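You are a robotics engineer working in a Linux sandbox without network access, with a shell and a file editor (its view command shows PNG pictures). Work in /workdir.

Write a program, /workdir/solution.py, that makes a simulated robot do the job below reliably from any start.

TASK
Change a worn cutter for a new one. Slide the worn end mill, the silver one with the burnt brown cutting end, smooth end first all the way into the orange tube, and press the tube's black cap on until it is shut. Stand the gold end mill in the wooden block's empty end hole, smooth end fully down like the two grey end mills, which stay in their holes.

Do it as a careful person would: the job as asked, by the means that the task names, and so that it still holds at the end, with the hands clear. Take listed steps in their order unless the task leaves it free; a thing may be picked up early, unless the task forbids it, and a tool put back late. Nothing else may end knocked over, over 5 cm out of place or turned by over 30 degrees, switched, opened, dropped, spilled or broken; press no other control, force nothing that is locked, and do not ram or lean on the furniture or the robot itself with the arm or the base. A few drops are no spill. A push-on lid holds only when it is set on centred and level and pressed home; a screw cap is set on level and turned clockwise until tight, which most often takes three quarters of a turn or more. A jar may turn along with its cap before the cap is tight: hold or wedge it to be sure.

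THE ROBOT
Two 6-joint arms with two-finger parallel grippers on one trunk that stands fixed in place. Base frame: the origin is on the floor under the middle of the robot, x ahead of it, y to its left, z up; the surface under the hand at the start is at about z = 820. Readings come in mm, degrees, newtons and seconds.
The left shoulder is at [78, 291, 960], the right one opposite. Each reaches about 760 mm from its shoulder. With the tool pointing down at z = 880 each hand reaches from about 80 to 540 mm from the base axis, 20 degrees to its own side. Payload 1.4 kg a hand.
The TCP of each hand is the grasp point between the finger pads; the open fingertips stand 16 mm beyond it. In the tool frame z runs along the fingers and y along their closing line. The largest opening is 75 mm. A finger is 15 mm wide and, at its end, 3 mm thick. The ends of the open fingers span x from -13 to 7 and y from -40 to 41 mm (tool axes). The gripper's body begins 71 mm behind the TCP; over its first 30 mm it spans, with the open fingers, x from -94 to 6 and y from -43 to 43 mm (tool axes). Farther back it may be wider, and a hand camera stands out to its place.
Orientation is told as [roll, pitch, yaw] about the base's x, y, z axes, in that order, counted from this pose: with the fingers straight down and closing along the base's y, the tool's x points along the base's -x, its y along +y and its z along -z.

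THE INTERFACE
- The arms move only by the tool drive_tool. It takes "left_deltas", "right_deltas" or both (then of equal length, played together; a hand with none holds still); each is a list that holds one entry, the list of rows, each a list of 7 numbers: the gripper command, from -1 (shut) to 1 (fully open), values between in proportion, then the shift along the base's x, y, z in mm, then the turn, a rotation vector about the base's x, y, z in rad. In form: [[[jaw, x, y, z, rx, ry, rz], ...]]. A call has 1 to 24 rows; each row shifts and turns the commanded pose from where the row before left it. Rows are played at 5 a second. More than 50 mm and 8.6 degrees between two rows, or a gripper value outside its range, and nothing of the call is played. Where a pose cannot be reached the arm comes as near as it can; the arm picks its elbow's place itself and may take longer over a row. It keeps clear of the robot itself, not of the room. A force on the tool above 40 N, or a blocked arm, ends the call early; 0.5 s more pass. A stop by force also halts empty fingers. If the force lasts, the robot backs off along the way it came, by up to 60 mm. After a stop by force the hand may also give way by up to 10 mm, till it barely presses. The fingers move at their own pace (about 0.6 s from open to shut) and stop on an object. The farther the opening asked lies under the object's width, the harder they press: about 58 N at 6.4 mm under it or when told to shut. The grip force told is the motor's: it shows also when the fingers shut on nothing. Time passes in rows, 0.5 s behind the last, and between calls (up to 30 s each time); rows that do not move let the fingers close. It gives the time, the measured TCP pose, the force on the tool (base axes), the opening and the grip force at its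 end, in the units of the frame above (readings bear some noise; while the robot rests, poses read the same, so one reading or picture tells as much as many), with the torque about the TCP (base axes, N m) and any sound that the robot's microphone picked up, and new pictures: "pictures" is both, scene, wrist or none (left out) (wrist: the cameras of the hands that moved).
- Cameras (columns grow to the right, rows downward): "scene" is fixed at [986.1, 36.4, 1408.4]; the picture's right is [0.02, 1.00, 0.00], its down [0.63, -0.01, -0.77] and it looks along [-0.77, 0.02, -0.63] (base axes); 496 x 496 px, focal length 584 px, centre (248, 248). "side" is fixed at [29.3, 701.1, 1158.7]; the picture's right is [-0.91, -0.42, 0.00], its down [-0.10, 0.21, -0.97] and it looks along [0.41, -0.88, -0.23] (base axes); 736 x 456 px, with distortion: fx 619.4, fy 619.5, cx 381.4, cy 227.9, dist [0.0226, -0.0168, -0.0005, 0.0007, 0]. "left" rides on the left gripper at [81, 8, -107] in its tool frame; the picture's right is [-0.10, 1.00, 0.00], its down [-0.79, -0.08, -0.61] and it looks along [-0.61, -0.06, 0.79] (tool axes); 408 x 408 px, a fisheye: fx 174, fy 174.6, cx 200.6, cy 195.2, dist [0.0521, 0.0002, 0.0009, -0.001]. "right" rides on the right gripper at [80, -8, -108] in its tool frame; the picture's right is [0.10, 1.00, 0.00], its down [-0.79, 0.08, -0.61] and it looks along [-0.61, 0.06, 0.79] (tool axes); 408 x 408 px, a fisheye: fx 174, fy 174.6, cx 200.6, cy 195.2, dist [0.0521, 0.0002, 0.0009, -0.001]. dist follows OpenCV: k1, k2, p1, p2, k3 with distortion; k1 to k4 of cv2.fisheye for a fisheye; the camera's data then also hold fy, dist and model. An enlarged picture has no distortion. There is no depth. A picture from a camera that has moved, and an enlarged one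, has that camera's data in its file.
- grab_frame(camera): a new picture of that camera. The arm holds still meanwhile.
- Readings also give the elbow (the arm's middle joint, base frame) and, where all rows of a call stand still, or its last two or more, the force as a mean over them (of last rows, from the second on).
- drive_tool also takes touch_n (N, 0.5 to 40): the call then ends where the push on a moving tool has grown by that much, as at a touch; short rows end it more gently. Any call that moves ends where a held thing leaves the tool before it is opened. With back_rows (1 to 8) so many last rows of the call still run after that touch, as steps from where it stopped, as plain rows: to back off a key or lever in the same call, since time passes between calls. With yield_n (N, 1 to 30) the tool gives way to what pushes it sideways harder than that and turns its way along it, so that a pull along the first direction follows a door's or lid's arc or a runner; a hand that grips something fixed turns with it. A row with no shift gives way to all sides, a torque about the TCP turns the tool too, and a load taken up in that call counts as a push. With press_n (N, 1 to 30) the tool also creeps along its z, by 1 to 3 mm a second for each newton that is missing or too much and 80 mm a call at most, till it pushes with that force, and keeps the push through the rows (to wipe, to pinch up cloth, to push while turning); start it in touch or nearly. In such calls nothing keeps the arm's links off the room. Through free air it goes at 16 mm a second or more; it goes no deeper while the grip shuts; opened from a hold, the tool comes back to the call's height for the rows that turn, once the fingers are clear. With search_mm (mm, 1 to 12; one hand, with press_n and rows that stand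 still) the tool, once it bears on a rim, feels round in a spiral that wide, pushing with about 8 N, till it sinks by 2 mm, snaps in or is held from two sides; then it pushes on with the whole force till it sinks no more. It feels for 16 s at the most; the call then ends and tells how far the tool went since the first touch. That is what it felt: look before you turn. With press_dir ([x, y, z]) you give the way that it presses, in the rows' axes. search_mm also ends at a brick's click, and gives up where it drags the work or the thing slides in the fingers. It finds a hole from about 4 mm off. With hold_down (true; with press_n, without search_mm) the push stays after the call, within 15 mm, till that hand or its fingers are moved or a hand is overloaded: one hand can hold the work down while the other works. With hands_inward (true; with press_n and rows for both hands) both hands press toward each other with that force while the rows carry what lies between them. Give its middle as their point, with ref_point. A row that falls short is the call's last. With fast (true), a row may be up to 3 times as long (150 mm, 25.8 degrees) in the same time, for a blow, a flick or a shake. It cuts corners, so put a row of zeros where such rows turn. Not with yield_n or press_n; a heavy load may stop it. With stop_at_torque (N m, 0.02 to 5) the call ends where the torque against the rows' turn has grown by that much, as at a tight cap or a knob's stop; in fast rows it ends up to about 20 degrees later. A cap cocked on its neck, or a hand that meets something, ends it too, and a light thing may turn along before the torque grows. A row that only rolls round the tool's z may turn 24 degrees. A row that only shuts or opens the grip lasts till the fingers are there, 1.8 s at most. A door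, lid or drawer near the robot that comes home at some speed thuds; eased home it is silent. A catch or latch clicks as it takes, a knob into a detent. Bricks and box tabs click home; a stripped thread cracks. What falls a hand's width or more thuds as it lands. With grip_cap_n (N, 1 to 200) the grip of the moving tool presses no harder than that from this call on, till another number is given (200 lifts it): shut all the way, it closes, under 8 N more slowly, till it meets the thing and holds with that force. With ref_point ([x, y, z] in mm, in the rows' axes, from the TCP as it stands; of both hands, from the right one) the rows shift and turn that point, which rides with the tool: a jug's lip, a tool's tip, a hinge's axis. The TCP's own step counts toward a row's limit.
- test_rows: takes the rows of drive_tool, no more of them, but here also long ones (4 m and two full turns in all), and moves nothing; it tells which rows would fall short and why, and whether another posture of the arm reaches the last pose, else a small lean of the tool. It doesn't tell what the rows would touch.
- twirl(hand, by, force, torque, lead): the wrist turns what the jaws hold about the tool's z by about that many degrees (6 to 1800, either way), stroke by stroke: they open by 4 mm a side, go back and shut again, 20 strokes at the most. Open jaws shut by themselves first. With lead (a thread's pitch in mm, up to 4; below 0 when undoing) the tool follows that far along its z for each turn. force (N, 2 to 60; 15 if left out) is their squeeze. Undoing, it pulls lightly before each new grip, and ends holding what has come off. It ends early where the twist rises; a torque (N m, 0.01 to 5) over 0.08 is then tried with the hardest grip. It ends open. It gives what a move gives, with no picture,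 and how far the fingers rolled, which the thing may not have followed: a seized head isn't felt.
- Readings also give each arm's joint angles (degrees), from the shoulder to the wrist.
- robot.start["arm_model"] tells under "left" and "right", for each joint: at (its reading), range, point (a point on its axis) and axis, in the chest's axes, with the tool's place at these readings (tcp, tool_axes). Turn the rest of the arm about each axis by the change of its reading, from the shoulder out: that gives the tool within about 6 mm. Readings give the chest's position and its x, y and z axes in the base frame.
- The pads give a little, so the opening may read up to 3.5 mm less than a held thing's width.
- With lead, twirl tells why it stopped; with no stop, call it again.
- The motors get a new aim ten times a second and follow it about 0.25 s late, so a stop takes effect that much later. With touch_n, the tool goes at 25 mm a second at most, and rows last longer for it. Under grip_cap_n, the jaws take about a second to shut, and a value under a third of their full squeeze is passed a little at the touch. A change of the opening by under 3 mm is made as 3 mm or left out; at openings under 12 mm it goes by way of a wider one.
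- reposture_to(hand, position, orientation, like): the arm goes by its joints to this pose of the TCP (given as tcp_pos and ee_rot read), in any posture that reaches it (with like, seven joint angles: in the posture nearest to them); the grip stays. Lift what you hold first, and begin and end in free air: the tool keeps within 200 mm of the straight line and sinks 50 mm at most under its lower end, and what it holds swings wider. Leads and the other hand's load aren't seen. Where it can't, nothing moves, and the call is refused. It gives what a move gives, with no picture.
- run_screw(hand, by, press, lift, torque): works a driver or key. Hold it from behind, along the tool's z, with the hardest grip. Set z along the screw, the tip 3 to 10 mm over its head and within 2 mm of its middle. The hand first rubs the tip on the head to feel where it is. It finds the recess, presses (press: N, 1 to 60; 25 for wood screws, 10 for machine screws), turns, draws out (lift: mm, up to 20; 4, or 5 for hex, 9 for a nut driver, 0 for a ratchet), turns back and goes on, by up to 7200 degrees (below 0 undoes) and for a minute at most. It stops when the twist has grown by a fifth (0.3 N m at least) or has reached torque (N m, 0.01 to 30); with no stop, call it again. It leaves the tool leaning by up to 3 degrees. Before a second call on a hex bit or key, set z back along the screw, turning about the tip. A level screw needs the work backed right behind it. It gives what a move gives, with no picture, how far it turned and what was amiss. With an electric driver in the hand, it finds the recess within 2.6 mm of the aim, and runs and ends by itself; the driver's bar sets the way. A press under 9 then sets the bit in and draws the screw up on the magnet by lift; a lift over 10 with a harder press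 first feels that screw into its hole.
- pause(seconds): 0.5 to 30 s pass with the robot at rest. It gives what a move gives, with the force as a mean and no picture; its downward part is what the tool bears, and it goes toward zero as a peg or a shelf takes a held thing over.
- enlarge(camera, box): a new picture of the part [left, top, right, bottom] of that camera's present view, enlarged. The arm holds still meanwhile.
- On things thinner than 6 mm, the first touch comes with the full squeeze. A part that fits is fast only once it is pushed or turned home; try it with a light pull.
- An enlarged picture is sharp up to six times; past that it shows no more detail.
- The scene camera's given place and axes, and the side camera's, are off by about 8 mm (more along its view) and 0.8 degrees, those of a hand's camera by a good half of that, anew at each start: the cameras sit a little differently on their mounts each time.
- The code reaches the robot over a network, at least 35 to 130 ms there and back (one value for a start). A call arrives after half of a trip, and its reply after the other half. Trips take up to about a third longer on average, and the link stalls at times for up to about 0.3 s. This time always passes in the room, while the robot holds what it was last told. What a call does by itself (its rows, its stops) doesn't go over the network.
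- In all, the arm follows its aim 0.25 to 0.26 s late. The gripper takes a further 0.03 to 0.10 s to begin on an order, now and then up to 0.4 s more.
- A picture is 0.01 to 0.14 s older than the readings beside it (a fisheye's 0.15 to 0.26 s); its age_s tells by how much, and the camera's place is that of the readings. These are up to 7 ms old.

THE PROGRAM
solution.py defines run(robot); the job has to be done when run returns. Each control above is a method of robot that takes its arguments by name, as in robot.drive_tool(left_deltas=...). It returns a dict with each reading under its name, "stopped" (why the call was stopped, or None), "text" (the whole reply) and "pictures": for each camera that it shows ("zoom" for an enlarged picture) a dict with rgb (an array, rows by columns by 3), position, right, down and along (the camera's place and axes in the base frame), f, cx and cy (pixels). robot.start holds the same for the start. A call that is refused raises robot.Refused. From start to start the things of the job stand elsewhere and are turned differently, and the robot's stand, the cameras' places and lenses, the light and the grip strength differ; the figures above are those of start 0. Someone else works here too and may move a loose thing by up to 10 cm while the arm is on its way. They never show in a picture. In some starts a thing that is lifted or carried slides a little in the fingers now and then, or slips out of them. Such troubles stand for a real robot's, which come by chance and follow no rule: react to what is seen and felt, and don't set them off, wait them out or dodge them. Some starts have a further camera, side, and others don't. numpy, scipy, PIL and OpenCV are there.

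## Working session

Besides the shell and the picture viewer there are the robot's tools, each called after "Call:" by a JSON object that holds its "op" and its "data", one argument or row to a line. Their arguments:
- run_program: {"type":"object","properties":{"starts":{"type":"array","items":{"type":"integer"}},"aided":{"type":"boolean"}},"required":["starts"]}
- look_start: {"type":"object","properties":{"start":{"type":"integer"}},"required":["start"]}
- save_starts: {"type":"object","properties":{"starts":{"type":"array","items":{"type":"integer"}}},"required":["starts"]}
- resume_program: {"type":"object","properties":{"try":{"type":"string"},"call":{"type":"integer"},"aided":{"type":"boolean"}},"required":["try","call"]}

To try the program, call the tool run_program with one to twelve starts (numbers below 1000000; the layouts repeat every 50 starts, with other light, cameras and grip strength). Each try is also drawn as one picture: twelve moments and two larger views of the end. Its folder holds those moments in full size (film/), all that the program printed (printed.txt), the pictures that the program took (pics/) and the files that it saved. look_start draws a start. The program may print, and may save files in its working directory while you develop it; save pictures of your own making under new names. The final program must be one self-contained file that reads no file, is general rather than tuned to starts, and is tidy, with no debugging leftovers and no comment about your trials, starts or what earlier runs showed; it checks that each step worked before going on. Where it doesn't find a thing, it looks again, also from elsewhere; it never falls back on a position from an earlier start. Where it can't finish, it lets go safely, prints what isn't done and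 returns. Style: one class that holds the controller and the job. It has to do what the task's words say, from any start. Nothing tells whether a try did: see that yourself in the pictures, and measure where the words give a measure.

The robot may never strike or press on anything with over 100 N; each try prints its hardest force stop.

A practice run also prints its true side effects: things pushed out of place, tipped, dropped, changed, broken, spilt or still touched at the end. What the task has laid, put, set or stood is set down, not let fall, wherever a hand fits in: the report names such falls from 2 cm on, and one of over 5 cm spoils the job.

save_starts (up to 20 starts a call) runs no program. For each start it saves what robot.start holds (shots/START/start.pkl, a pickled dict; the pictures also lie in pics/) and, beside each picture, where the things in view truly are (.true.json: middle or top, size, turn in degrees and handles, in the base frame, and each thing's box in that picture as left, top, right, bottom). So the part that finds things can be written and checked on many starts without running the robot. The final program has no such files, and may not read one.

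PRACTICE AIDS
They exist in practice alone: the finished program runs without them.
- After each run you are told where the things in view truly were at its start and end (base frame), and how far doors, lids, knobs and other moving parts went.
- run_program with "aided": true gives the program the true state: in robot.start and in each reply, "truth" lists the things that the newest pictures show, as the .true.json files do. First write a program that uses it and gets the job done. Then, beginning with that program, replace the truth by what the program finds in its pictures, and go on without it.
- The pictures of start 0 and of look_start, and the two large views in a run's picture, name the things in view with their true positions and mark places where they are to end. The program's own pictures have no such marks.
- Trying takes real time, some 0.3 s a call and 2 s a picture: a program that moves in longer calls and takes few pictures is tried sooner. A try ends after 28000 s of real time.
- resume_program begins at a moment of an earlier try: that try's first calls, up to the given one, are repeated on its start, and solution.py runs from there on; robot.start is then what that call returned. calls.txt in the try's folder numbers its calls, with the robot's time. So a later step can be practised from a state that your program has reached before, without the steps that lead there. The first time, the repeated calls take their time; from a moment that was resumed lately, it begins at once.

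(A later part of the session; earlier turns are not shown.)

```bash
cd /workdir && sed -n 1,420p src/3_job.py
```

```text
def grip_pose(kind, p, R, grip):
    """The tool's pose for a grip on a thing that rests on the table; the fingers' ends just reach the table."""
    if kind in MILLS:
        place, axes = p + grip.along * R[:, 2], leaning(bearing(R[:, 2]) + grip.heading, grip.tilt)
    else:
        axes = leaning(grip.heading, grip.tilt)
        place = p - 8 * axes[:, 2]
    return np.array([place[0], place[1], TABLE - (TIPS @ axes[2]).min()]), axes


def upright_pose(held_p, held_R, foot, heading):
    """The tool's pose that holds a thing upright with its foot at a place, given its pose in the tool's axes."""
    axis = held_R[:, 2]
    R = leaning(heading, np.degrees(np.arctan2(-axis[0], -axis[2])))
    R = spin(np.cross(R @ axis, UP)) @ R
    return foot - R @ held_p, R


class Setback(Exception):
    """A step has gone wrong and must be begun again."""


class Job:
    def __init__(self, robot):
        self.robot = robot
        self.covariance = np.zeros((0, 0))
        self.arms, self.bodies, self.lenses = {}, {}, {}
        for hand in SIDE:
            self.arms[hand] = SimpleNamespace(at=self.claim(12), error=np.zeros(12), q=np.zeros(6), sag=np.zeros(6),
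                                              opening=75.0, load=None, grip=None)
        self.read(robot.start)
        for hand, arm in self.arms.items():
            arm.aim, arm.opening = arm.q, arm.width
            self.covariance[arm.at, arm.at] = np.diag(np.square([1.5, 2, 2, 3, 3, 4] + [0.25] * 6))
            self.add(f'{hand} fingers', hand, *self.pose(hand), np.zeros(6))
        for camera in ('scene', *SIDE):
            lens = self.lenses[camera] = dict(robot.grab_frame(camera=camera)['pictures'][camera], white=150.0)
            axes = np.column_stack([lens['right'], lens['down'], lens['along']])
            self.add(f'{camera} camera', camera if camera in SIDE else None, np.array(lens['position']),
                     Rotation.from_matrix(axes).as_matrix(), [4.5] * 3 + [0.5] * 3 if camera in SIDE else [10] * 3 + [0.8] * 3)
        for name in SIZES:
            self.add(name, None, np.append(BENCH.mean(0), TABLE), np.eye(3), np.zeros(6))

    # ----- What is known: the filter's state -----

    def claim(self, count):
        self.covariance = np.pad(self.covariance, (0, count))
        return slice(len(self.covariance) - count, len(self.covariance))

    def add(self, name, *placing):
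        self.bodies[name] = SimpleNamespace(at=self.claim(6), known=False, certainty=0.0)
        self.put(name, *placing)

    def put(self, name, holder, p, R, spread):
        """Sets a body's pose anew. It then rides on its holder, in whose axes the spread is given."""
        body = self.bodies[name]
        origin, frame = self.pose(holder)
        body.holder, body.p, body.R = holder, frame.T @ (p - origin), frame.T @ R
        self.covariance[body.at, :] = self.covariance[:, body.at] = 0
        self.loosen(name, spread)

    def loosen(self, name, spread):
        at = self.bodies[name].at
        self.covariance[at, at] += np.diag(np.square(spread))

    def placed(self, name):
        """The pose of a hand or body, and its twist for a unit change of each part of the state."""
        if name in self.bodies:
            body = self.bodies[name]
            origin, frame, twist = self.placed(body.holder)
            p = origin + frame @ body.p
            twist[:, body.at] = np.block([[frame, np.radians(np.cross(p, frame.T).T)], [0 * frame, np.radians(frame)]])
            return p, frame @ body.R, twist
        twist = np.zeros((6, len(self.covariance)))
        if name is None:
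            return np.zeros(3), np.eye(3), twist
        p, R, pivots, axes = chain(name, self.posture(name))
        twist[:, self.arms[name].at] = np.tile(np.radians(np.hstack([np.cross(pivots, axes), axes]).T), 2)
        return p, R, twist

    def pose(self, name):
        return self.placed(name)[:2]

    def posture(self, hand):
        """The true joint angles: the readings, a lasting error, and one that changes as the arm moves."""
        arm = self.arms[hand]
        return arm.q + arm.error[:6] + arm.error[6:]

    def middle(self, name):
        p, R = self.pose(name)
        return p + R[:, 2] * (BLOCK[2] if name == 'block' else SIZES[name][1]) / 2

    def heading(self, name):
        return bearing(self.pose(name)[1][:, 2 if name in MILLS else 0])

    def mouth(self, host):
        p, R = self.pose(host)
        return p + R @ MOUTHS[host]

    def loose(self):
        return [name for name in SIZES if self.bodies[name].holder is None]

    def correct(self, step):
        for arm in self.arms.values():
            arm.error = arm.error + step[arm.at]
        for body in self.bodies.values():
            body.p, body.R = body.p + step[body.at][:3], spin(np.radians(step[body.at][3:])) @ body.R

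    def snapshot(self):
        return copy.deepcopy((self.covariance, {**self.arms, **self.bodies}))

    def restore(self, snapshot):
        self.covariance, saved = snapshot
        for name, part in {**self.arms, **self.bodies}.items():
            vars(part).update(vars(saved[name]))

    def read(self, reply):
        for hand, arm in self.arms.items():
            R = Rotation.from_euler('xyz', reply[f'{hand}_ee_rot'], degrees=True).as_matrix() @ DOWN_POSE
            q = inverse(hand, np.array(reply[f'{hand}_tcp_pos'], float), R)
            keep, changing = np.exp(-np.abs(q - arm.q).max() / 30), slice(arm.at.start + 6, arm.at.stop)
            arm.q, arm.width = q, reply[f'{hand}_grip_width']
            arm.error[6:] *= keep
            self.covariance[changing, :] *= keep
            self.covariance[:, changing] *= keep
            self.covariance[changing, changing] += (1 - keep ** 2) * 0.25 ** 2 * np.eye(6)

    # ----- Looking -----

    def picture(self, camera, point=None, size=0):
        """A picture with the table's colour made white; given a point, an enlarged one of what lies round it."""
        lens = self.lenses[camera]
        if point is None:
            picture = self.robot.grab_frame(camera=camera)['pictures'][camera]
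        else:
            eye, axes = self.pose(f'{camera} camera')
            width = lens['rgb'].shape[0]
            half = int(np.clip(size * lens['f'] / np.linalg.norm(point - eye), width / 12, width / 2))
            u, v = np.clip(project(lens, (point - eye) @ axes), half, width - half).astype(int).tolist()
            picture = self.robot.enlarge(camera=camera, box=[u - half, v - half, u + half, v + half])['pictures']['zoom']
        picture = self.sighted(dict(picture, camera=camera))
        grid = np.array(list(itertools.product(np.arange(310, 700, 8.0), np.arange(-250, 250, 8.0), [TABLE])))
        uv = project(picture, (grid - picture['eye']) @ picture['axes'])
        colours = sample(picture['rgb'].astype(np.float32), uv)[framed(picture, uv)]
        colours = colours[(np.ptp(colours, axis=1) < 0.25 * colours.mean(1)) & (colours.mean(1) > 70)]
        if len(colours) > 100:
            lens['white'] = np.median(colours, 0)
        picture['image'] = np.float32(picture['rgb'] / lens['white'])
        return picture

    def sighted(self, picture):
        """Gives a picture its camera's pose as it is now believed to be."""
        picture['eye'], picture['axes'], picture['twist'] = self.placed(f"{picture['camera']} camera")
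        return picture

    def in_sight(self, picture, name, X):
        """Which points of a thing lie in a picture with no hand or other thing before them."""
        rays = picture['eye'] - X
        length = np.linalg.norm(rays, axis=1, keepdims=True)
        way = X[:, None] + (rays / length)[:, None] * np.minimum(np.cumsum(np.linspace(1, 9, 60)), length - 50)[..., None]
        free = framed(picture, project(picture, -rays @ picture['axes']))
        if name.endswith('fingers'):
            return free
        for hand, arm in self.arms.items():
            p, R = self.pose(hand)
            free &= hand_gap((way - p) @ R, arm.width).min(1) > 1
        for other in SIZES:
            if other != name and self.bodies[other].known and (other, self.bodies[other].holder) != ('worn', name):
                p, R = self.pose(other)
                free &= thing_gap(other, (way - p) @ R).min(1) > 0.5
        return free

    def edges(self, picture, name):
        """The visible part of a body's outline, and its share of the whole."""
        p, R = self.pose(name)
        holder = self.bodies[name].holder
        edges = outline(name, (picture['eye'] - p) @ R) if name in SIZES else finger_outline(self.arms[holder].width)
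        visible = self.in_sight(picture, name, p + edges[:, :3] @ R.T)
        return edges[visible], visible.mean()

    def pixels(self, picture, X):
        """The pixels of points, and their change for a mm along each axis."""
        uv, *near = (project(picture, (X + d - picture['eye']) @ picture['axes']) for d in (0, *0.01 * np.eye(3)))
        return uv, (np.stack(near, -1) - uv[..., None]) / 0.01

    def fit(self, picture, name):
        """Draws a body's outline onto the edges in a picture. The state is kept only if most of them are found."""
        saved, C = self.snapshot(), self.covariance
        moved, quality = np.zeros(len(C)), 0.0
        for k in range(11):
            self.sighted(picture)
            p, R, twist = self.placed(name)
            if k % 5 == 0:
                edges, _ = self.edges(picture, name)
            if len(edges) < 10:
                quality = 0.0
                break
            X = p + edges[:, :3] @ R.T
            uv, slope = self.pixels(picture, X)
            normals = unit(np.einsum('nij,nj->ni', slope, edges[:, 3:6] @ R.T))[:, ::-1] * [1, -1]
            normals *= np.sign(np.einsum('ni,nij,nj->n', normals, slope, edges[:, 6:9] @ R.T))[:, None]
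            slope = np.einsum('ni,nij->nj', normals, slope)
            scale = np.linalg.norm(slope, axis=1)
            J = np.hstack([slope, np.cross(X, slope)]) @ (twist - picture['twist'])
            noise = np.hypot(0.3, edges[:, 12] * scale)
            widest = np.where((edges[:, 8] == 0) & (name in MILLS), 4, 12) * scale
            doubt = 0.7 ** k * np.minimum(3 * np.sqrt(np.abs((J @ C * J).sum(1))) + 1.5 * scale, widest)
            offset, clear = find_edges(picture['image'], uv, normals, edges[:, 9:12],
                                       np.clip(np.maximum(doubt, 3 * noise), 1.5, 45))
            trust = ramp(clear, 0.1, 0.35)
            weight = trust / (1 + (offset / np.maximum(1.5 * noise, 0.4 * doubt)) ** 2) ** 2 / (2 * noise) ** 2
            gain = np.linalg.inv(np.eye(len(C)) + C @ J.T @ (weight[:, None] * J))
            step = gain @ (C @ J.T @ (weight * offset) - moved)
            self.correct(step)
            moved += step
            quality = np.mean(trust * (np.abs(offset) < 0.4 + 2 * noise))
        self.quality = quality
        if quality < 0.55:
            self.restore(saved)
        else:
            self.covariance = (gain @ C + C @ gain.T) / 2
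        self.sighted(picture)
        return quality >= 0.55

    def locate(self, picture, name, reach):
        """The score, middle and heading of the best match for a thing on the table, within reach of its last place."""
        maps = likeness(picture['image'], name)
        radius, length = SIZES[name]
        upright, step = name in ('tube', 'cap'), min(radius * 0.6, 8)
        grid = np.stack(np.meshgrid(*[np.arange(-reach, reach + 1, step)] * 2), -1).reshape(-1, 2)
        grid = grid[np.hypot(*grid.T) <= reach] + self.middle(name)[:2]
        grid = grid[((grid > BENCH[0]) & (grid < BENCH[1])).all(1)]
        centres = np.column_stack([grid, np.full(len(grid), TABLE + (length / 2 if upright else min(radius, 18)))])
        spine = centres[:, None] + np.outer((-0.35, 0, 0.35), UP) * length * upright
        uv = project(picture, (spine - picture['eye']) @ picture['axes'])
        centres = centres[(sample(maps, uv)[..., :2].max(2) * framed(picture, uv)).max(1) > 0.3]
        if name not in ('block', 'tube') and reach > 100:
            centres = centres[self.in_sight(picture, name, centres)]
        if not len(centres):
            return 0.0, None, 0.0
        yaws = np.radians([0] if upright else np.arange(0, 360 if name == 'worn' else 180, 12))
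        scores = np.array([resemblance(picture, maps, name, centres, np.full(len(centres), yaw)) for yaw in yaws])
        k, i = np.unravel_index(scores.argmax(), scores.shape)
        nudges = np.array(list(itertools.product(np.linspace(-1, 1, 9), repeat=3)))
        centres, yaws = centres[i] + nudges * [1.5 * step, 1.5 * step, 0], yaws[k] + 0.15 * nudges[:, 2] * (not upright)
        scores = resemblance(picture, maps, name, centres, yaws)
        weights = np.exp((scores - scores.max()) / 0.02)
        return scores.max(), weights @ centres / weights.sum(), np.degrees(weights @ yaws / weights.sum())

    def take_in(self, picture, name, centre):
        """Takes in a rough sighting of a thing's middle, unless it is too far from where the thing should be."""
        X = self.middle(name)
        uv, slope = self.pixels(picture, X)
        miss = self.pixels(picture, centre)[0] - uv
        J = np.hstack([slope, np.cross(X, slope)]) @ (self.placed(name)[2] - picture['twist'])
        doubt, noise = J @ self.covariance @ J.T, 2.0 ** 2 * slope @ slope.T + 0.7 ** 2 * np.eye(2)
        if miss @ np.linalg.solve(doubt + noise, miss) > 16:
            return False
        if np.trace(doubt) > np.trace(noise):
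            gain = self.covariance @ J.T @ np.linalg.inv(doubt + noise)
            self.correct(gain @ miss)
            self.covariance = self.covariance - gain @ J @ self.covariance
            self.sighted(picture)
        return True

    def adopt(self, picture, name, centre, yaw):
        """Believes that a thing rests at a new place if its outline is found there."""
        saved = self.snapshot()
        self.put(name, None, *resting(name, centre, yaw), [40, 40, 0.1, 0, 0, 5 * (name not in ('tube', 'cap'))])
        self.bodies[name].known = True
        self.take_in(picture, name, centre)
        if self.edges(picture, name)[1] > 0.5 and self.fit(picture, name):
            return True
        self.restore(saved)
        self.sighted(picture)
        return False

    def survey(self, camera):
        """Looks at all loose things in a camera's view, follows those that have moved, and names those it saw."""
        picture = self.picture(camera)
        unmoved, elsewhere = [], []
        for name in self.loose():
            if self.bodies[name].known and self.edges(picture, name)[1] > 0.6:
                self.loosen(name, [0.3, 0.3, 0, 0, 0, 0.2 * (name not in ('tube', 'cap'))])
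                score, centre, yaw = self.locate(picture, name, 75)
                turned = name not in ('tube', 'cap') and abs(np.sin(np.radians(yaw - self.heading(name)))) > 0.3
                if score > 0.35 and not turned and self.take_in(picture, name, centre):
                    unmoved.append(name)
                    continue
            elsewhere.append(name)
        seen = [name for name in unmoved if self.fit(picture, name)]
        for name in elsewhere + [name for name in unmoved if name not in seen]:
            known = self.bodies[name].known
            if known and self.edges(picture, name)[1] < 0.6:
                continue
            score, centre, yaw = self.locate(picture, name, 140 if known else 500)
            if name in ('gold', 'block') and np.cos(np.radians(yaw - self.heading(name))) < 0:
                yaw += 180
            if score > (0.4 if name == 'tube' else 0.63) and self.adopt(picture, name, centre, yaw):
                seen.append(name)
                if name in ('gold', 'block'):
                    self.bodies[name].certainty = 0.0
                    self.inspect(camera, [name])
        return seen

    def inspect(self, camera, names, point=None, size=None):
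        """Measures things in an enlarged picture, and names those that it confirmed."""
        if point is None:
            point, size = self.middle(names[0]), SIZES[names[0]][1] / 2 + 25
        picture = self.picture(camera, point, size)
        seen = [name for name in names if self.fit(picture, name)]
        for name in names:
            thing = self.bodies[name]
            if name in ('gold', 'block') and thing.holder is None and self.edges(picture, name)[1] > 0.8:
                thing.certainty -= reversed_in(picture, name, *self.pose(name))
                if thing.certainty < 0 and self.adopt(picture, name, self.middle(name), self.heading(name) + 180):
                    thing.certainty *= -1
        return seen

    def search(self):
        """Finds all loose things anew: with the scene camera, then with the hands' cameras from more and more places."""
        for name in self.loose():
            self.bodies[name].known = False
        seen = self.survey('scene')
        for heading, out in ((35, 330), (55, 380), (15, 380), (40, 240), (30, 480)):
            for hand, s in SIDE.items():
                if set(seen) >= set(self.loose()):
                    return
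                self.travel(hand, root(hand) + out * toward(-s * heading) + 70 * UP, leaning(-s * heading, 35))
                seen += self.survey(hand)
                self.park(hand)
        missing = [name for name in self.loose() if name not in seen]
        if missing:
            raise Setback(f"not found on the bench: {', '.join(missing)}")

    # ----- Moving -----

    def play(self, hand, aims, stride=35, rest=2, **options):
        """Sends an arm's aim through joint angles, and then lets it come to rest."""
        arm = self.arms[hand]
        rows = []
        for aim in np.clip(aims, LOWER - 1, UPPER):
            for count in itertools.count(1):
                poses = [forward(hand, q) for q in np.linspace(arm.aim, aim, count + 1)]
                steps = np.array([[*(b[0] - a[0]), *twist_between(a[1], b[1])] for a, b in zip(poses, poses[1:])])
                if np.linalg.norm(steps.reshape(-1, 2, 3) / [[stride], [0.13]], axis=2).max() <= 1:
                    break
            rows += steps.tolist()
            arm.aim = aim
        rows = [[float(np.clip(arm.opening / 37.5 - 1, -1, 1)), *row] for row in rows + [[0.0] * 6] * rest]
        for start in range(0, len(rows), 24):
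            reply = self.robot.drive_tool(**{f'{hand}_deltas': [rows[start:start + 24]]}, **options)
            self.read(reply)
            if reply['stopped']:
                arm.aim = arm.q + arm.sag
            if arm.load and arm.width < 2 * SIZES[arm.load][0] - 5:
                self.bodies[arm.load].known = False
                self.let_be(hand, None)
                raise Setback('the fingers have lost what they held')
            if reply['stopped']:
                raise Setback(f"the {hand} arm was stopped: {reply['stopped']}")
        return reply

    def joints(self, hand, p, R):
        """What the joints read when the tool truly has a pose."""
        return inverse(hand, p, R) - self.posture(hand) + self.arms[hand].q

    def droop(self, hand, q):
        """How far the aim has to lie beyond these joint angles to bear the arm and its load."""
        arm = self.arms[hand]
        if arm.load not in MILLS:
            return arm.sag
        p, R = forward(hand, q)
        held = self.bodies[arm.load]
        return arm.sag + preload(hand, q, p + R @ (held.p + held.R[:, 2] * MILL_LENGTH / 2), MILL_WEIGHT * UP)

    def follow(self, hand, poses, stride=35):
        """Moves the tool through true poses, leading each joint that moves by what its friction holds back."""
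        path = np.array([self.arms[hand].q] + [self.joints(hand, *pose) for pose in poses])
        leads = BAND * np.clip(np.diff(path, axis=0) / 0.06, -1, 1)
        return self.play(hand, [q + self.droop(hand, q) + lead for q, lead in zip(path[1:], leads)], stride)

    def glide(self, hand, p, R=None, stride=20):
        """Moves the tool along a straight line."""
        start, axes = self.pose(hand)
        twist = np.zeros(3) if R is None else twist_between(axes, R)
        count = int(max(np.linalg.norm(p - start) / stride, np.linalg.norm(twist) / 0.1)) + 1
        return self.follow(hand, [(start + t * (p - start), spin(t * twist) @ axes)
                                  for t in np.arange(1, count + 1) / count], 40)

    def raised(self, hand, p, R):
        """A place for the tool, lifted until the hand and its load pass over everything on the bench."""
        points = [TIPS, CORNERS]
        if self.arms[hand].load:
            held = self.bodies[self.arms[hand].load]
            points.append(held.p + SURFACES[self.arms[hand].load] @ held.R.T)
        return p + UP * max(TRAVEL - p[2] - (np.vstack(points) @ R[2]).min(), 0)

    def rise(self, hand):
        p, R = self.pose(hand)
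        top = self.raised(hand, p, R)
        if top[2] > p[2] + 6:
            self.glide(hand, top)

    def travel(self, hand, p, R):
        """Goes straight up, across by the joints, and straight down to a pose."""
        self.rise(hand)
        top = self.raised(hand, p, R)
        start, end = self.posture(hand), inverse(hand, top, R)
        poses = [forward(hand, q) for q in np.linspace(start, end, int(np.abs(end - start).max() / 4) + 2)[1:]]
        self.follow(hand, [(self.raised(hand, *pose), pose[1]) for pose in poses])
        if top[2] > p[2] + 1:
            self.glide(hand, p, R)

    def park(self, hand):
        heading = -8 * SIDE[hand]
        p = root(hand) + 170 * toward(heading) + 80 * UP
        if np.linalg.norm(self.pose(hand)[0] - p) > 30:
```

```bash
cd /workdir && sed -n 420,900p src/3_job.py
```

```text
        if np.linalg.norm(self.pose(hand)[0] - p) > 30:
            self.travel(hand, p, leaning(heading, 18))

    def settle(self, hand, p, R, tolerance=1.5):
        """Brings the tool to a pose close by, with a dying sway that frees the joints from their friction."""
        arm = self.arms[hand]
        target = self.joints(hand, p, R)
        for _ in range(4):
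            aim = target + self.droop(hand, target)
            self.play(hand, [aim + k * 1.5 * BAND for k in DITHER])
            arm.sag = arm.sag + 0.7 * np.clip(target - arm.q, -2, 2)
            if np.linalg.norm(self.pose(hand)[0] - p) < tolerance and np.abs(target - arm.q).max() < 0.8:
                break

    def open_to(self, hand, opening, **options):
        self.arms[hand].opening = opening
        return self.play(hand, [self.arms[hand].aim], **options)

    def let_be(self, hand, holder):
        """Notes that a hand's load now rests on the table or in another thing."""
        name, self.arms[hand].load = self.arms[hand].load, None
        if holder:
            self.put(name, holder, *self.pose(name), [1, 1, 2, 1, 1, 0])
        else:
            self.put(name, None, *resting(name, self.middle(name), self.heading(name)), [5, 5, 0.1, 0, 0, 4 * (name in MILLS)])

    # ----- Planning -----

    def joint_room(self, hand, p, R):
        """How many degrees a tool pose leaves to the joints' limits; the wrist also has to stay ahead of the trunk."""
        q = self.joints(hand, p, R)
        return min((q - LOWER).min(), (UPPER - q).min(), (p - R @ [44, 0, 166.3])[0] - 200)

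    def obstacles(self, *ignored):
        poses = {name: self.pose(name) for name in SIZES if name not in ignored and self.bodies[name].known}
        return np.vstack([np.zeros(3)] + [p + SURFACES[name] @ R.T for name, (p, R) in poses.items()])

    def ease(self, hand, p, R, opening, points, rise=140):
        """How comfortably a hand comes straight down to a pose: the least room of its joints and round it."""
        room = min(self.joint_room(hand, p, R), self.joint_room(hand, p + rise * UP, R) + 4)
        if room <= 0:
            return room - 50
        near = points[np.linalg.norm((points - p)[:, :2], axis=1) < 190]
        lifts = np.arange(0, 100, 12)[:, None, None] * UP
        gap = hand_gap((near - p - lifts) @ R, opening).min(initial=50)
        over_table = p[2] + (CORNERS @ R[2]).min() - TABLE
        return min(room, 12, 0.6 * gap, 0.6 * over_table) + 0.05 * min(room, 25) + 0.05 * min(gap, 40)

    def placing(self, hand, name, held_p, held_R, host):
        """The ease and heading of the best way for a hand to lower a thing, held like this, into its host."""
        mouth = self.mouth(host)
        depth = {'gold': HOLE_DEPTH, 'worn': MILL_LENGTH - 14, 'cap': CAP_SEAT}[name]
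        points, straight_on = self.obstacles(name, *['tube', 'worn'] * (host == 'tube')), bearing(mouth - root(hand))
        return max((self.ease(hand, *upright_pose(held_p, held_R, mouth - depth * UP, straight_on + off), 2 * SIZES[name][0] + 17, points,
                              depth + TRAVEL - mouth[2]) - abs(off) / 25, straight_on + off) for off in range(-60, 61, 10))

    def grips(self, name, host):
        """The grips with which a thing can go into its host, each with the ease of putting it there."""
        if name == 'cap':
            options = itertools.product(SIDE, [0], [None], (12, 20, 28, 36), [48])
        else:
            options = itertools.product(SIDE, [MILL_LENGTH - (3 if name == 'worn' else 8)], [0], (-20, -25, -30), [28])
        grips = []
        for hand, along, heading, tilt, opening in options:
            grip = SimpleNamespace(hand=hand, along=along, heading=heading or 0, tilt=tilt, opening=opening)
            p, R = resting(name, np.zeros(3), 0)
            tcp, axes = grip_pose(name, p, R, grip)
            grip.ease = self.placing(hand, name, (p - tcp) @ axes, axes.T @ R, host)[0]
            if name == 'cap':
                grip.ease -= tilt / 20 + np.linalg.norm(self.mouth(host) - root(hand)) / 200 - 3
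                grips += [SimpleNamespace(**{**vars(grip), 'heading': h}) for h in range(-150, 151, 15)]
            else:
                grips.append(grip)
        return [grip for grip in grips if grip.ease > max(other.ease for other in grips) - 6]

    def best_grip(self, name, p, R, grips, points):
        """The ease of the best of these grips on a thing at a pose, and that grip."""
        def ease(grip):
            tcp, axes = grip_pose(name, p, R, grip)
            picking = self.ease(grip.hand, tcp, axes, grip.opening, points)
            askew = abs(inverse(grip.hand, tcp, axes)[5]) / 100
            return min(picking, grip.ease) + 0.2 * (picking + grip.ease - 24) - askew
        return max(((ease(grip), grip) for grip in grips), key=lambda pair: pair[0])

    def turning(self, name, grips):
        """The best way to lay a mill so that one of these grips can take it: its ease, a grip, and the new pose."""
        points, centre = self.obstacles(name), self.middle(name)
        firsts = []
        for hand, along, heading, tilt in itertools.product(SIDE, (12, 27, 42, 57, 72), (0, 180), (-20, 12, 22, 34)):
            grip = SimpleNamespace(hand=hand, along=along, heading=heading, tilt=tilt, opening=26)
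            grip.ease = self.ease(hand, *grip_pose(name, *self.pose(name), grip), grip.opening, points) - abs(along - 42) / 15
            firsts.append(grip)
        firsts = sorted(firsts, key=lambda grip: -grip.ease)[:8]
        best = (-np.inf, None, None)
        for shift, yaw in itertools.product(itertools.product((0, 45, -45, 90, -90), repeat=2), range(0, 360, 15)):
            spot = centre + [*shift, 0]
            if not BENCH[0, 0] + 85 < spot[0] < self.middle('block')[0] - 100 or abs(spot[1]) > 200:
                continue
            p, R = resting(name, spot, yaw)
            bound = min(thing_gap(name, (points - p) @ R).min() / 2, 13) - np.hypot(*shift) / 60
            if bound <= best[0]:
                continue
            second = self.best_grip(name, p, R, grips, points)[0] - np.hypot(*shift) / 60
            for grip in firsts:
                if min(bound, second, grip.ease) > best[0]:
                    laying = self.ease(grip.hand, *grip_pose(name, p, R, grip), grip.opening, points)
                    best = max(best, (min(bound, second, grip.ease, laying), grip, (p, R)), key=lambda plan: plan[0])
        return best

    # ----- Handling -----

    def pick(self, name, grip):
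        """Takes a thing up from the table. Gives False if a last look shows that things have changed."""
        hand, arm = grip.hand, self.arms[grip.hand]
        self.park(OTHER[hand])
        arm.opening = grip.opening + 20
        planned, R = grip_pose(name, *self.pose(name), grip)
        planned_ease = self.ease(hand, planned, R, grip.opening, self.obstacles(name))
        self.travel(hand, self.raised(hand, planned, R), R)
        self.survey('scene')
        if name not in self.survey(hand):
            raise Setback(f'the {name} is not where it was')
        for height in (30, 0):
            p, R = grip_pose(name, *self.pose(name), grip)
            if np.linalg.norm(p - planned) > 25 or \
                    self.ease(hand, p, R, grip.opening, self.obstacles(name)) < min(planned_ease - 2, 4):
                self.rise(hand)
                return False
            if height:
                arm.opening = grip.opening
                self.glide(hand, p + height * UP, R)
                self.settle(hand, p + height * UP, R, 2.5)
                if not self.inspect(hand, [name]):
                    raise Setback(f'the {name} is not where it was')
        self.reach_down(hand, p, R)
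        self.inspect(hand, [name])
        self.open_to(hand, 0, rest=6, grip_cap_n=200 if name in MILLS else 22)
        if abs(arm.width - 2 * SIZES[name][0] + 1.5) > 3:
            self.open_to(hand, grip.opening)
            raise Setback(f'the fingers did not get the {name}')
        arm.load, arm.grip = name, grip
        self.put(name, hand, *self.pose(name), [1.5, 0.3, 1.5, 0.5, 2, 0.5])
        self.centre_in_fingers(name)
        self.glide(hand, self.pose(hand)[0] + 15 * UP, R, 5)
        return True

    def centre_in_fingers(self, name):
        held = self.bodies[name]
        held.p[1], axis = 0, held.R[:, 2]
        held.R = spin(np.cross(axis, unit(axis * [1, 0, 1]))) @ held.R

    def reach_down(self, hand, p, R):
        """Lowers the fingers' ends lightly onto the table."""
        self.glide(hand, p + 1 * UP, R, 5)
        for _ in range(3):
            if self.pose(hand)[0][2] < p[2] + 1.2:
                break
            self.glide(hand, p - 0.5 * UP, R, 5)

    def lay(self, hand, p, R):
        """Lays a hand's load on the table at a pose, and lifts the hand away."""
        arm = self.arms[hand]
        tcp, axes = grip_pose(arm.load, p, R, arm.grip)
        self.travel(hand, self.raised(hand, tcp, axes), axes)
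        self.survey('scene')
        self.survey(hand)
        points = self.obstacles(arm.load)
        if thing_gap(arm.load, (points - p) @ R).min() < 6 or self.ease(hand, tcp, axes, arm.grip.opening, points) < 1:
            raise Setback('there is no room to lay it down')
        self.glide(hand, tcp + 20 * UP, axes)
        self.settle(hand, tcp + 20 * UP, axes, 3)
        self.reach_down(hand, tcp, axes)
        self.let_be(hand, None)
        for opening in (arm.width + 5, arm.grip.opening):
            self.open_to(hand, opening)
        self.glide(hand, tcp + 25 * UP, axes, 6)
        self.rise(hand)

    def fetch(self, name, host):
        """Takes a thing up so that it can go into its host; a mill that lies wrong for that is turned round first."""
        for _ in range(6):
            grips = self.grips(name, host)
            ease, grip = self.best_grip(name, *self.pose(name), grips, self.obstacles(name))
            pose = None
            if name in MILLS and ease < 6:
                turning = self.turning(name, grips)
                if turning[0] > ease + 2:
                    ease, grip, pose = turning
            if ease < 0:
                raise Setback(f'no hand can get at the {name}')
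            if self.pick(name, grip):
                if pose is None:
                    return grip.hand
                self.lay(grip.hand, *pose)
                self.survey(grip.hand)
        raise Setback(f'the {name} could not be taken up')

    def watch(self, hand, point):
        """Points an idle hand's camera at a place where the other hand works."""
        heading = bearing(point - root(hand))
        R = leaning(heading, 55)
        tcp, axes = self.pose(OTHER[hand])
        for out in (440, 380, 320, 260):
            p = root(hand) + out * toward(heading) + 60 * UP
            gap = hand_gap((p + np.vstack([TIPS, CORNERS]) @ R.T - tcp) @ axes, 75).min()
            if gap > 70 and np.linalg.norm((p - point)[:2]) > 170 and self.joint_room(hand, p, R) > 3:
                self.arms[hand].opening = 75
                return self.travel(hand, p, R)

    def measure(self, hand, name, host, cameras):
        """Measures a held thing against its host, with each of these cameras."""
        self.loosen(name, [0.4, 0.05, 0.4, 0.1, 0.5, 0.1])
        self.loosen(host, [0.3, 0.3, 0, 0, 0, 0.1 * (host == 'block')])
        low, high = self.mouth(host) * [1, 1, 0] + TABLE * UP, self.pose(hand)[0]
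        seen = [self.inspect(camera, [host, name], (low + high) / 2, np.linalg.norm(high - low) / 2 + 15)
                for camera in cameras]
        for needed in (host, name):
            if not any(needed in names for names in seen):
                raise Setback(f'the {needed} is not where it was')

    def measure_grip(self, hand, name):
        """Measures how a thing sits in the fingers, where it may have slid."""
        for spread in ([0.5, 0.05, 0.5, 0.1, 1, 0.1], [5, 0, 5, 0, 8, 0]):
            self.loosen(name, spread)
            if self.inspect(hand, [name], self.middle(name), 55):
                return
        raise Setback(f'the {name} has shifted in the fingers')

    def hover_pose(self, hand, name, host, heading, height):
        """The pose from which the shoulder alone lowers a held thing by a height, upright, onto its host's mouth."""
        held, mouth = self.bodies[name], self.mouth(host)
        q = inverse(hand, *upright_pose(held.p, held.R, mouth, heading))
        q[1] += height / jacobian(hand, q, mouth)[2, 1]
        return forward(hand, q)

    def landing(self, hand, name, host):
        """Where the shoulder alone would set a held thing's foot down, from the mouth, and how the joints move that."""
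        foot = self.pose(name)[0]
        J = jacobian(hand, self.posture(hand), foot)
        along_fall = np.column_stack([np.eye(2), -J[:2, 1] / J[2, 1]])
        return along_fall @ (foot - self.mouth(host)), along_fall @ J

    def trim(self, hand, name, host, goal, tolerance):
        """Brings the landing place to a goal with the wrist alone, whose friction lets it make the finest steps."""
        arm, wrist = self.arms[hand], [3, 4, 5]
        for _ in range(14):
            place, J = self.landing(hand, name, host)
            if np.linalg.norm(goal - place) < tolerance:
                break
            change = np.zeros(6)
            change[wrist] = np.linalg.pinv(J[:, wrist]) @ (goal - place)
            aim = arm.aim + 0.7 * change
            sway = 1.5 * BAND * np.isin(np.arange(6), wrist)
            self.play(hand, [aim + k * sway for k in DITHER])

    def dip(self, hand, name, host, depth):
        """Lowers a held thing with the shoulder alone. Tells whether it went that deep rather than bearing on the rim."""
        arm = self.arms[hand]
        start, foot = arm.q, self.pose(name)[0]
        rate, level = -jacobian(hand, self.posture(hand), foot)[2, 1], self.mouth(host)[2]
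        aim = arm.aim.copy()
        aim[1] = max(aim[1], (start + self.droop(hand, start))[1] + BAND[1])
        for _ in range(24):
            sunk = level - self.pose(name)[0][2]
            due = level - foot[2] + rate * (aim - self.droop(hand, start) - BAND - start)[1]
            if sunk > depth or due > max(sunk, 0) + 6:
                break
            aim[1] += 2 / rate
            self.play(hand, [aim], rest=1)
        return level - self.pose(name)[0][2] > 3

    def engage(self, hand, name, host):
        """Starts a held thing into its host's mouth; where it meets the rim, it is lifted, measured and tried again."""
        held, tolerance = self.bodies[name], 1.0 if name == 'worn' else 0.3
        self.rise(hand)
        self.measure_grip(hand, name)
        for _ in range(3):
            mouth = self.mouth(host)
            ease, heading = self.placing(hand, name, held.p, held.R, host)
            if ease < 0:
                raise Setback(f'the {name} cannot be brought to the {host}')
            self.park(OTHER[hand])
            p, R = upright_pose(held.p, held.R, mouth + 30 * UP, heading)
            self.travel(hand, self.raised(hand, p, R), R)
            self.watch(OTHER[hand], mouth)
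            if host not in self.survey('scene') + self.survey(OTHER[hand]) + self.survey(hand):
                raise Setback(f'the {host} is not where it was')
            if np.linalg.norm(self.mouth(host) - mouth) < 15 and self.placing(hand, name, held.p, held.R, host)[0] > ease - 3:
                break
        self.measure_grip(hand, name)
        p, R = self.hover_pose(hand, name, host, heading, 22)
        self.glide(hand, p, R)
        self.settle(hand, p, R, 3)
        self.measure(hand, name, host, (hand, OTHER[hand]))
        goals = [np.zeros(2)] * 3 + [0.8 * toward(a)[:2] for a in range(0, 360, 60)] + [1.5 * toward(a)[:2] for a in range(30, 390, 60)]
        for goal in goals:
            self.settle(hand, *self.hover_pose(hand, name, host, heading, 9))
            for _ in range(4):
                self.measure(hand, name, host, (hand, OTHER[hand]))
                if np.linalg.norm(self.landing(hand, name, host)[0] - goal) < 1.4 * tolerance:
                    break
                self.trim(hand, name, host, goal, tolerance)
            if self.dip(hand, name, host, 9 if name == 'cap' else 5):
                return
            self.glide(hand, *self.hover_pose(hand, name, host, heading, 14), 4)
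        raise Setback(f'the {name} does not go into the {host}')

    def release(self, hand, host):
        arm = self.arms[hand]
        width = arm.width
        self.let_be(hand, host)
        for more in (5, 10, 18):
            self.open_to(hand, width + more, grip_cap_n=200)
        p, R = self.pose(hand)
        self.glide(hand, p + 25 * UP, R, 5)
        self.rise(hand)

    def insert(self, name, host, depth):
        """Fetches a mill, lowers it smooth end first into its host and lets it go."""
        hand = self.fetch(name, host)
        self.engage(hand, name, host)
        held = self.bodies[name]
        heading = bearing(self.pose(hand)[1][:, 1]) - 90
        for _ in range(3):
            tips = self.pose(hand)[0][2] + (TIPS @ self.pose(hand)[1][2]).min()
            room = tips - self.mouth(host)[2] - 2.5
            foot = max(self.mouth(host)[2] - depth, self.pose(name)[0][2] - room)
            if self.pose(name)[0][2] < foot + 1.5:
                break
            self.glide(hand, *upright_pose(held.p, held.R, np.append(self.mouth(host)[:2], foot), heading), 4)
        if self.mouth(host)[2] - self.pose(name)[0][2] < 0.6 * depth:
            raise Setback(f'the {name} sticks in the {host}')
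        self.release(hand, host)
        held.p, held.R = MOUTHS[host] - depth * UP, np.eye(3)
        return hand

    def press_cap(self):
        """Presses the cap home with shut fingers, the joints loaded so that the push is straight down."""
        top = self.pose('cap')[0] + CAP_HEIGHT * UP
        plans = []
        for hand, tilt in itertools.product(SIDE, range(8, 44, 2)):
            R = leaning(bearing(top - root(hand)), tilt)
            p = top - R @ TIPS[0]
            lever = abs(np.degrees(jacobian(hand, inverse(hand, p, R), top)[2, 3]))
            plans.append((min(self.joint_room(hand, p, R), self.joint_room(hand, p + 35 * UP, R) + 3, 6) * 20 - lever, hand, tilt))
        _, hand, tilt = max(plans)
        arm, R = self.arms[hand], leaning(bearing(top - root(hand)), tilt)
        self.park(OTHER[hand])
        arm.opening = 50
        self.travel(hand, top + 35 * UP - R @ TIPS[0], R)
        self.watch(OTHER[hand], top)
        if 'tube' not in self.survey(OTHER[hand]) + self.survey(hand) or \
                np.linalg.norm(self.pose('cap')[0] + CAP_HEIGHT * UP - top) > 15:
            raise Setback('the tube is not where it was')
        arm.opening = 0
        for height in (18, 10):
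            self.settle(hand, self.pose('cap')[0] + (CAP_HEIGHT + height) * UP - R @ TIPS[0], R)
            self.check_cap(hand)
        top = self.pose('cap')[0] + CAP_HEIGHT * UP
        self.glide(hand, top - R @ TIPS[0], R, 2)
        touch, snapped = arm.q, False
        for force in range(2, 34, 2):
            p, R = self.pose(hand)
            tip = p + R @ TIPS[0]
            q = self.joints(hand, np.append(top[:2], tip[2]) - R @ TIPS[0], R)
            reply = self.play(hand, [q + arm.sag + preload(hand, self.posture(hand), tip, -force * UP)], rest=1)
            p, R = self.pose(hand)
            if snapped or np.linalg.norm((p + R @ TIPS[0] - top)[:2]) > 6:
                break
            snapped = 'snap' in reply['text']
        self.play(hand, np.linspace(arm.aim, arm.q + arm.sag, 6))
        self.glide(hand, top + 25 * UP - R @ TIPS[0], R, 5)
        return snapped, hand

    def check_cap(self, hand):
        """Measures the tube and its cap; gives how far the cap's lip lies below the tube's rim."""
        self.loosen('tube', [1, 1, 0, 0, 0, 0])
        self.loosen('cap', [0.3, 0.3, 1, 0.5, 0.5, 0])
        point = self.middle('tube') + 10 * UP
        seen = sum((self.inspect(camera, ['tube', 'cap'], point, 70) for camera in (hand, OTHER[hand])), [])
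        if 'tube' not in seen or 'cap' not in seen:
            raise Setback('the tube with its cap is not where it was')
        return TUBE_HEIGHT - self.bodies['cap'].p[2]

    # ----- The job -----

    def prepare(self):
        """Clears the view, finds the things, and has each camera measure its fingers and its arm's errors."""
        for hand in SIDE:
            p, R = self.pose(hand)
            self.arms[hand].opening = 75
            self.glide(hand, root(hand) + 170 * toward(bearing(p - root(hand))) + 80 * UP, stride=30)
            self.park(hand)
        self.survey('scene')
        for hand, s in SIDE.items():
            p, R = root(hand) + 330 * toward(-35 * s) + 70 * UP, leaning(-35 * s, 12)
            self.travel(hand, p, R)
            self.settle(hand, p, R, 4)
            if not self.inspect(hand, [f'{hand} fingers'], self.pose(hand)[0], 55):
                raise Setback(f'the {hand} camera does not see its fingers')
            self.survey('scene')
            self.travel(hand, p, leaning(-35 * s, 40))
            self.survey(hand)
            self.travel(hand, root(hand) + 430 * toward(-35 * s) + 40 * UP, leaning(-35 * s + 25, 25))
            self.survey(hand)
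            self.park(hand)
        if not all(self.bodies[name].known for name in SIZES):
            self.search()

    def stow_worn_mill(self):
        if self.bodies['worn'].holder != 'tube':
            self.insert('worn', 'tube', TUBE_HEIGHT - TUBE_FLOOR)

    def shut_tube(self):
        if self.bodies['cap'].holder != 'tube':
            hand = self.fetch('cap', 'tube')
            self.engage(hand, 'cap', 'tube')
            self.release(hand, 'tube')
            self.bodies['cap'].p, self.bodies['cap'].R = (TUBE_HEIGHT - CAP_SEAT + 2) * UP, np.eye(3)
        snapped, hand = self.press_cap()
        depth = self.check_cap(hand)
        if not snapped and depth < CAP_SEAT - 0.7:
            raise Setback('the cap did not snap shut')

    def stand_gold_mill(self):
        hand = self.insert('gold', 'block', HOLE_DEPTH)

    def recover(self):
        """Lays down what a hand holds, parks both hands and looks for everything again."""
        for hand in SIDE:
            self.rise(hand)
        for hand, arm in self.arms.items():
            if not arm.load:
                self.park(hand)
        for hand, arm in self.arms.items():
            if arm.load:
                self.lay(hand, *self.bare_spot(hand))
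                self.park(hand)
        self.search()

    def bare_spot(self, hand):
        """The easiest pose in which a hand can lay its load on the table."""
        arm, spots = self.arms[hand], []
        points = self.obstacles(arm.load)
        for x, y, yaw in itertools.product(range(360, 540, 40), range(-160, 161, 40), range(0, 360, 30)):
            p, R = resting(arm.load, (x, y), yaw)
            ease = self.ease(hand, *grip_pose(arm.load, p, R, arm.grip), arm.grip.opening, points)
            spots.append((min(ease, thing_gap(arm.load, (points - p) @ R).min() / 3), (p, R)))
        return max(spots, key=lambda spot: spot[0])[1]

    def run(self):
        steps = [(self.prepare, 'the things were not found'),
                 (self.stow_worn_mill, 'the worn end mill is not in the tube'),
                 (self.shut_tube, 'the tube is not shut'),
                 (self.stand_gold_mill, 'the gold end mill does not stand in the block')]
        for step, undone in steps:
            for attempt in range(4):
                try:
                    if attempt:
                        self.recover()
                    step()
                    break
                except Setback as setback:
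                    print(f'Setback: {setback}.')
            else:
                print(f'Not done: {undone}.')
                break
        for hand in SIDE:
            self.park(hand)


def run(robot):
    Job(robot).run()
```

```bash
cd /workdir && cat src/9_dev.py build.sh off.py v.py t_scene.py; ls; ls runs 2>/dev/null | tail -30
```

```text
# ---------------- development only ----------------
import pickle, time, traceback
np.set_printoptions(precision=1, suppress=True, linewidth=220)
TRUE = {'tube': 'end mill tube', 'cap': 'tube cap', 'block': 'end mill block', 'worn': 'worn 12 mm end mill', 'gold': '12 mm end mill'}
class Tap:
    def __init__(s, robot): s.r = robot; s.start = robot.start; s.Refused = robot.Refused; s.n = 0; s.log = []; s.truth = robot.start.get('truth'); s.t = 0
    def __getattr__(s, k):
        def call(**kw):
            r = getattr(s.r, k)(**kw); s.n += 1; s.truth = r.get('truth', s.truth) if r.get('pictures') else s.truth; s.t = r.get('time_s', s.t)
            s.log.append((k, kw, r))
            ex = [l for l in r['text'].split('\n') if 'heard' in l or 'stop' in l.lower() or 'short' in l]
            if ex: s.say(ex)
            return r
        return call
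    def say(s, *a):
        with open('trace.txt', 'a') as f: print(f'[{s.n} {s.t:.0f}s]', *a, file=f)
class Dev(Job):
    moves = []; fits = []
    def say(s, *a): s.robot.say(*a)
    def true(s, name):
        c = [np.array(t['centre']) for t in s.robot.truth or [] if t['name'] == TRUE.get(name)]
        return min(c, key=lambda x: np.linalg.norm(x - s.middle(name))) if c else None
    def picture(s, *a):
        p = super().picture(*a); p['n'] = s.robot.n; return p
    def fit(s, picture, name):
        before = s.snapshot(); ok = super().fit(picture, name); s.fits.append((picture['n'], name, ok, before, s.snapshot(), s.lenses[picture['camera']]['white']))
        if not ok: s.say('  fit FAILED', picture['camera'], name, len(s.edges(picture, name)[0]), round(s.quality, 2))
        return ok
    def adopt(s, picture, name, centre, yaw):
        old = s.middle(name); ok = super().adopt(picture, name, centre, yaw); s.say('  adopt', picture['camera'], name, ok, old, '->', centre, round(yaw)); return ok
    def report(s, names):
        return ' '.join(f"{n}{s.middle(n) - s.true(n) if s.true(n) is not None else s.middle(n)}" for n in names if n in SIZES)
    def survey(s, camera):
        seen = super().survey(camera); s.say(' survey', camera, s.report(seen)); return seen
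    def inspect(s, camera, names, *a):
        seen = super().inspect(camera, names, *a); s.say(' inspect', camera, s.report(seen), *[f'cert {s.bodies[n].certainty:.2f}' for n in seen if n in ('gold', 'block')]); return seen
    def play(s, hand, aims, *a, **k):
        arm = s.arms[hand]; q0 = arm.q
        try: return super().play(hand, aims, *a, **k)
        finally: s.moves.append((s.robot.n, hand, q0, np.array(aims), arm.q, arm.sag, s.droop(hand, arm.q), arm.load))
    def glide(s, hand, p, *a, **k):
        r = super().glide(hand, p, *a, **k); s.say('  glide', hand, p, 'err', s.pose(hand)[0] - p); return r
    def settle(s, hand, p, *a):
        n = s.robot.n; super().settle(hand, p, *a); s.say('  settle', s.robot.n - n, 'err', s.pose(hand)[0] - p, 'sag', s.arms[hand].sag.round(2).tolist())
    def pick(s, name, grip):
        s.say('PICK', name, vars(grip)); r = super().pick(name, grip); s.say(' picked', r, s.arms[grip.hand].width); return r
    def lay(s, hand, p, R): s.say('LAY', p, round(bearing(R[:, 2]))); return super().lay(hand, p, R)
    def measure(s, hand, name, host, cams):
        super().measure(hand, name, host, cams); h = s.bodies[name]
        s.say(' MEASURE landing', s.landing(hand, name, host)[0].round(2).tolist(), 'h', round(s.pose(name)[0][2] - s.mouth(host)[2], 1), 'slant', round(slant(s.pose(name)[1]), 1), 'held', h.p, h.R[:, 2].round(3).tolist())
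    def trim(s, hand, name, host, goal, tol):
        n = s.robot.n; super().trim(hand, name, host, goal, tol); s.say(' trim', s.robot.n - n, s.landing(hand, name, host)[0].round(2).tolist())
    def dip(s, hand, name, host, depth):
        r = super().dip(hand, name, host, depth); s.say('DIP', name, r, s.pose(name)[0] - s.mouth(host)); return r
    def check_cap(s, hand):
        r = super().check_cap(hand); s.say('CAP depth', round(r, 2), s.bodies['cap'].p); return r
    def recover(s):
        s.say('RECOVER', traceback.format_exc()[-300:]); super().recover()
def run(robot):
    tap = Tap(robot); job = None
    try: job = Dev(tap); job.run()
    finally:
        pickle.dump(dict(start=tap.start, log=tap.log, moves=Dev.moves, fits=Dev.fits), open('log.pkl', 'wb'))
        if job: tap.say('END errors', *[a.error for a in job.arms.values()])
#!/bin/bash
# ./build.sh [dev]
cd /workdir; cat src/1_geo.py src/2_vis.py src/3_job.py > job.py
if [ "$1" = dev ]; then cat job.py src/9_dev.py > solution.py; else cp job.py solution.py; fi
python -c "import solution" && wc -l solution.py
import pickle,json,time,glob,sys,re
from job import *
np.set_printoptions(precision=1,suppress=True,linewidth=220)
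TRUE={'tube':'end mill tube','cap':'tube cap','block':'end mill block','worn':'worn 12 mm end mill','gold':'12 mm end mill'}
def tile(ims,cols,size,out='a.png'):
    ims=[cv2.resize(i,(size,size),interpolation=cv2.INTER_AREA if i.shape[0]>size else cv2.INTER_CUBIC) for i in ims]
    while len(ims)%cols: ims.append(np.zeros_like(ims[0]))
    cv2.imwrite(out,np.vstack([np.hstack(ims[i:i+cols]) for i in range(0,len(ims),cols)])[...,::-1])
class Fake:
    def __init__(s,i):
        s.start=pickle.load(open(f'shots/{i}/start.pkl','rb')); s.true={}
        for f in glob.glob(f'shots/{i}/pics/*.true.json'):
            J=json.load(open(f)); J=J if isinstance(J,list) else J['things']
            for t in J:
                if t['name']=='fourth block hole': s.true['block']=np.array(t['top'])+[0,57,10]
                for k,n in TRUE.items():
                    if t['name']==n and (k!='gold' or t['tilt']>80): s.true[k]=np.array(t['centre'])
    def grab_frame(s,camera): return dict(pictures={camera:s.start['pictures'][camera]})
    def enlarge(s,camera,box):
        p=dict(s.start['pictures'][camera]); k=496/(box[2]-box[0]); p['rgb']=cv2.resize(p['rgb'][box[1]:box[3],box[0]:box[2]],(496,496),interpolation=cv2.INTER_CUBIC)
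        p['f']*=k; p['cx']=(p['cx']-box[0]+.5)*k-.5; p['cy']=(p['cy']-box[1]+.5)*k-.5; return dict(pictures={'zoom':p})
STARTS=list(range(30))+list(range(50,70))
def true_job(i):
    r=Fake(i); j=Job(r)
    for k,c in r.true.items(): j.put(k,None,*resting(k,c,{'block':90,'gold':180,'worn':180}.get(k,0)),np.zeros(6)); j.bodies[k].known=True
    return j
def drawn(j,pic,names,k=2):
    im=cv2.resize(pic['rgb'],None,fx=k,fy=k,interpolation=cv2.INTER_CUBIC); j.sighted(pic)
    for n in names:
        e,_=j.edges(pic,n); p,R=j.pose(n)
        for a in project(pic,(p+e[:,:3]@R.T-pic['eye'])@pic['axes']): cv2.circle(im,tuple(((a+.5)*k*4-2).astype(int)),5,(0,255,0),-1,cv2.LINE_AA,2)
    return im
class Replay:
    "a logged run"
    def __init__(s,run):
        s.D=pickle.load(open(glob.glob(f'runs/{run}*/log.pkl')[0],'rb')); s.start=s.D['start']; s.log=s.D['log']
        s.job=Job(s)
    def grab_frame(s,camera): return next(r for k,kw,r in s.log if k=='grab_frame' and kw['camera']==camera)
    def at(s,n,name=None,after=False,last=False):
        F=[f for f in s.D['fits'] if f[0]==n and name in(None,f[1])] or [max((f for f in s.D['fits'] if f[0]<n),key=lambda f:f[0])]
        f=F[-1 if last else 0]; s.job.restore(copy.deepcopy(f[4 if after else 3])); k,kw,r=s.log[n-1]
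        s.job.read(next(r for k,_,r in s.log[n-1::-1]+[(0,0,s.start)] if 'left_tcp_pos' in r))
        pic=dict(list(r['pictures'].values())[0],camera=kw['camera']); pic['image']=np.float32(pic['rgb']/f[5]); s.truth=r.get('truth')
        return s.job.sighted(pic)
# v.py run cols size n[:name[:crop]] ...   (draws the state after the fits)
from off import *
R=Replay(sys.argv[1]); ims=[]
for a in sys.argv[4:]:
    n,*rest=a.split(':'); n=int(n); name=rest[0] if rest and rest[0] else None
    pic=R.at(n,name,after=len(rest)<3,last=len(rest)<3); j=R.job
    names=[name] if name else [k for k in SIZES if j.bodies[k].known]
    im=drawn(j,pic,names,3)
    if len(rest)>1 and rest[1]:
        u,v=(project(pic,(j.middle(name)-pic['eye'])@pic['axes'])*3).astype(int); h=int(rest[1])*3; im=cv2.copyMakeBorder(im,h,h,h,h,0)[max(v,0):max(v,0)+2*h,max(u,0):max(u,0)+2*h]
    im=cv2.resize(im,(int(sys.argv[3]),)*2,interpolation=cv2.INTER_AREA); cv2.putText(im,a,(5,20),0,.7,(255,255,0),2); ims.append(im)
tile(ims,int(sys.argv[2]),int(sys.argv[3]))
from off import *
for i in STARTS:
    r=Fake(i); j=Job(r); t0=time.time(); seen=j.survey('scene')
    E={k:j.middle(k)-r.true[k] for k in seen}; m=np.median(list(E.values()),0)
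    bad=[k for k in seen if np.linalg.norm(E[k]-m)>10 or (k in('block','gold','worn') and np.cos(np.radians(j.heading(k)-(90 if k=='block' else 180)))<.99)]
    print(i,'miss',[k for k in SIZES if k not in seen],'bad',[(k,E[k],round(j.heading(k))) for k in bad],m[:2],round(j.bodies['gold'].certainty,2),round(j.bodies['block'].certainty,2),round(time.time()-t0,1))
a.png
armerr.pkl
b.png
base_exp.py
build.sh
c.png
dev.py
job.py
kin.py
kin2.py
lg.py
m0.png
m1.png
mont.py
mounts.pkl
off.py
old
pics
plot.py
runs
shots
solution.py
src
start0
summ.py
t_arm.py
t_arm2.py
t_fing.py
t_loc.py
t_mask.py
t_plan.py
t_scene.py
v.py
003_start0
004_start0
005_start0
005_start1
007_start0
008_start3
009_start3
010_start3
011_start3
012_start3
013_start3
014_start3
015_start0
015_start1
018_start28
019_start0
019_start13
019_start25
019_start4
020_start3
```

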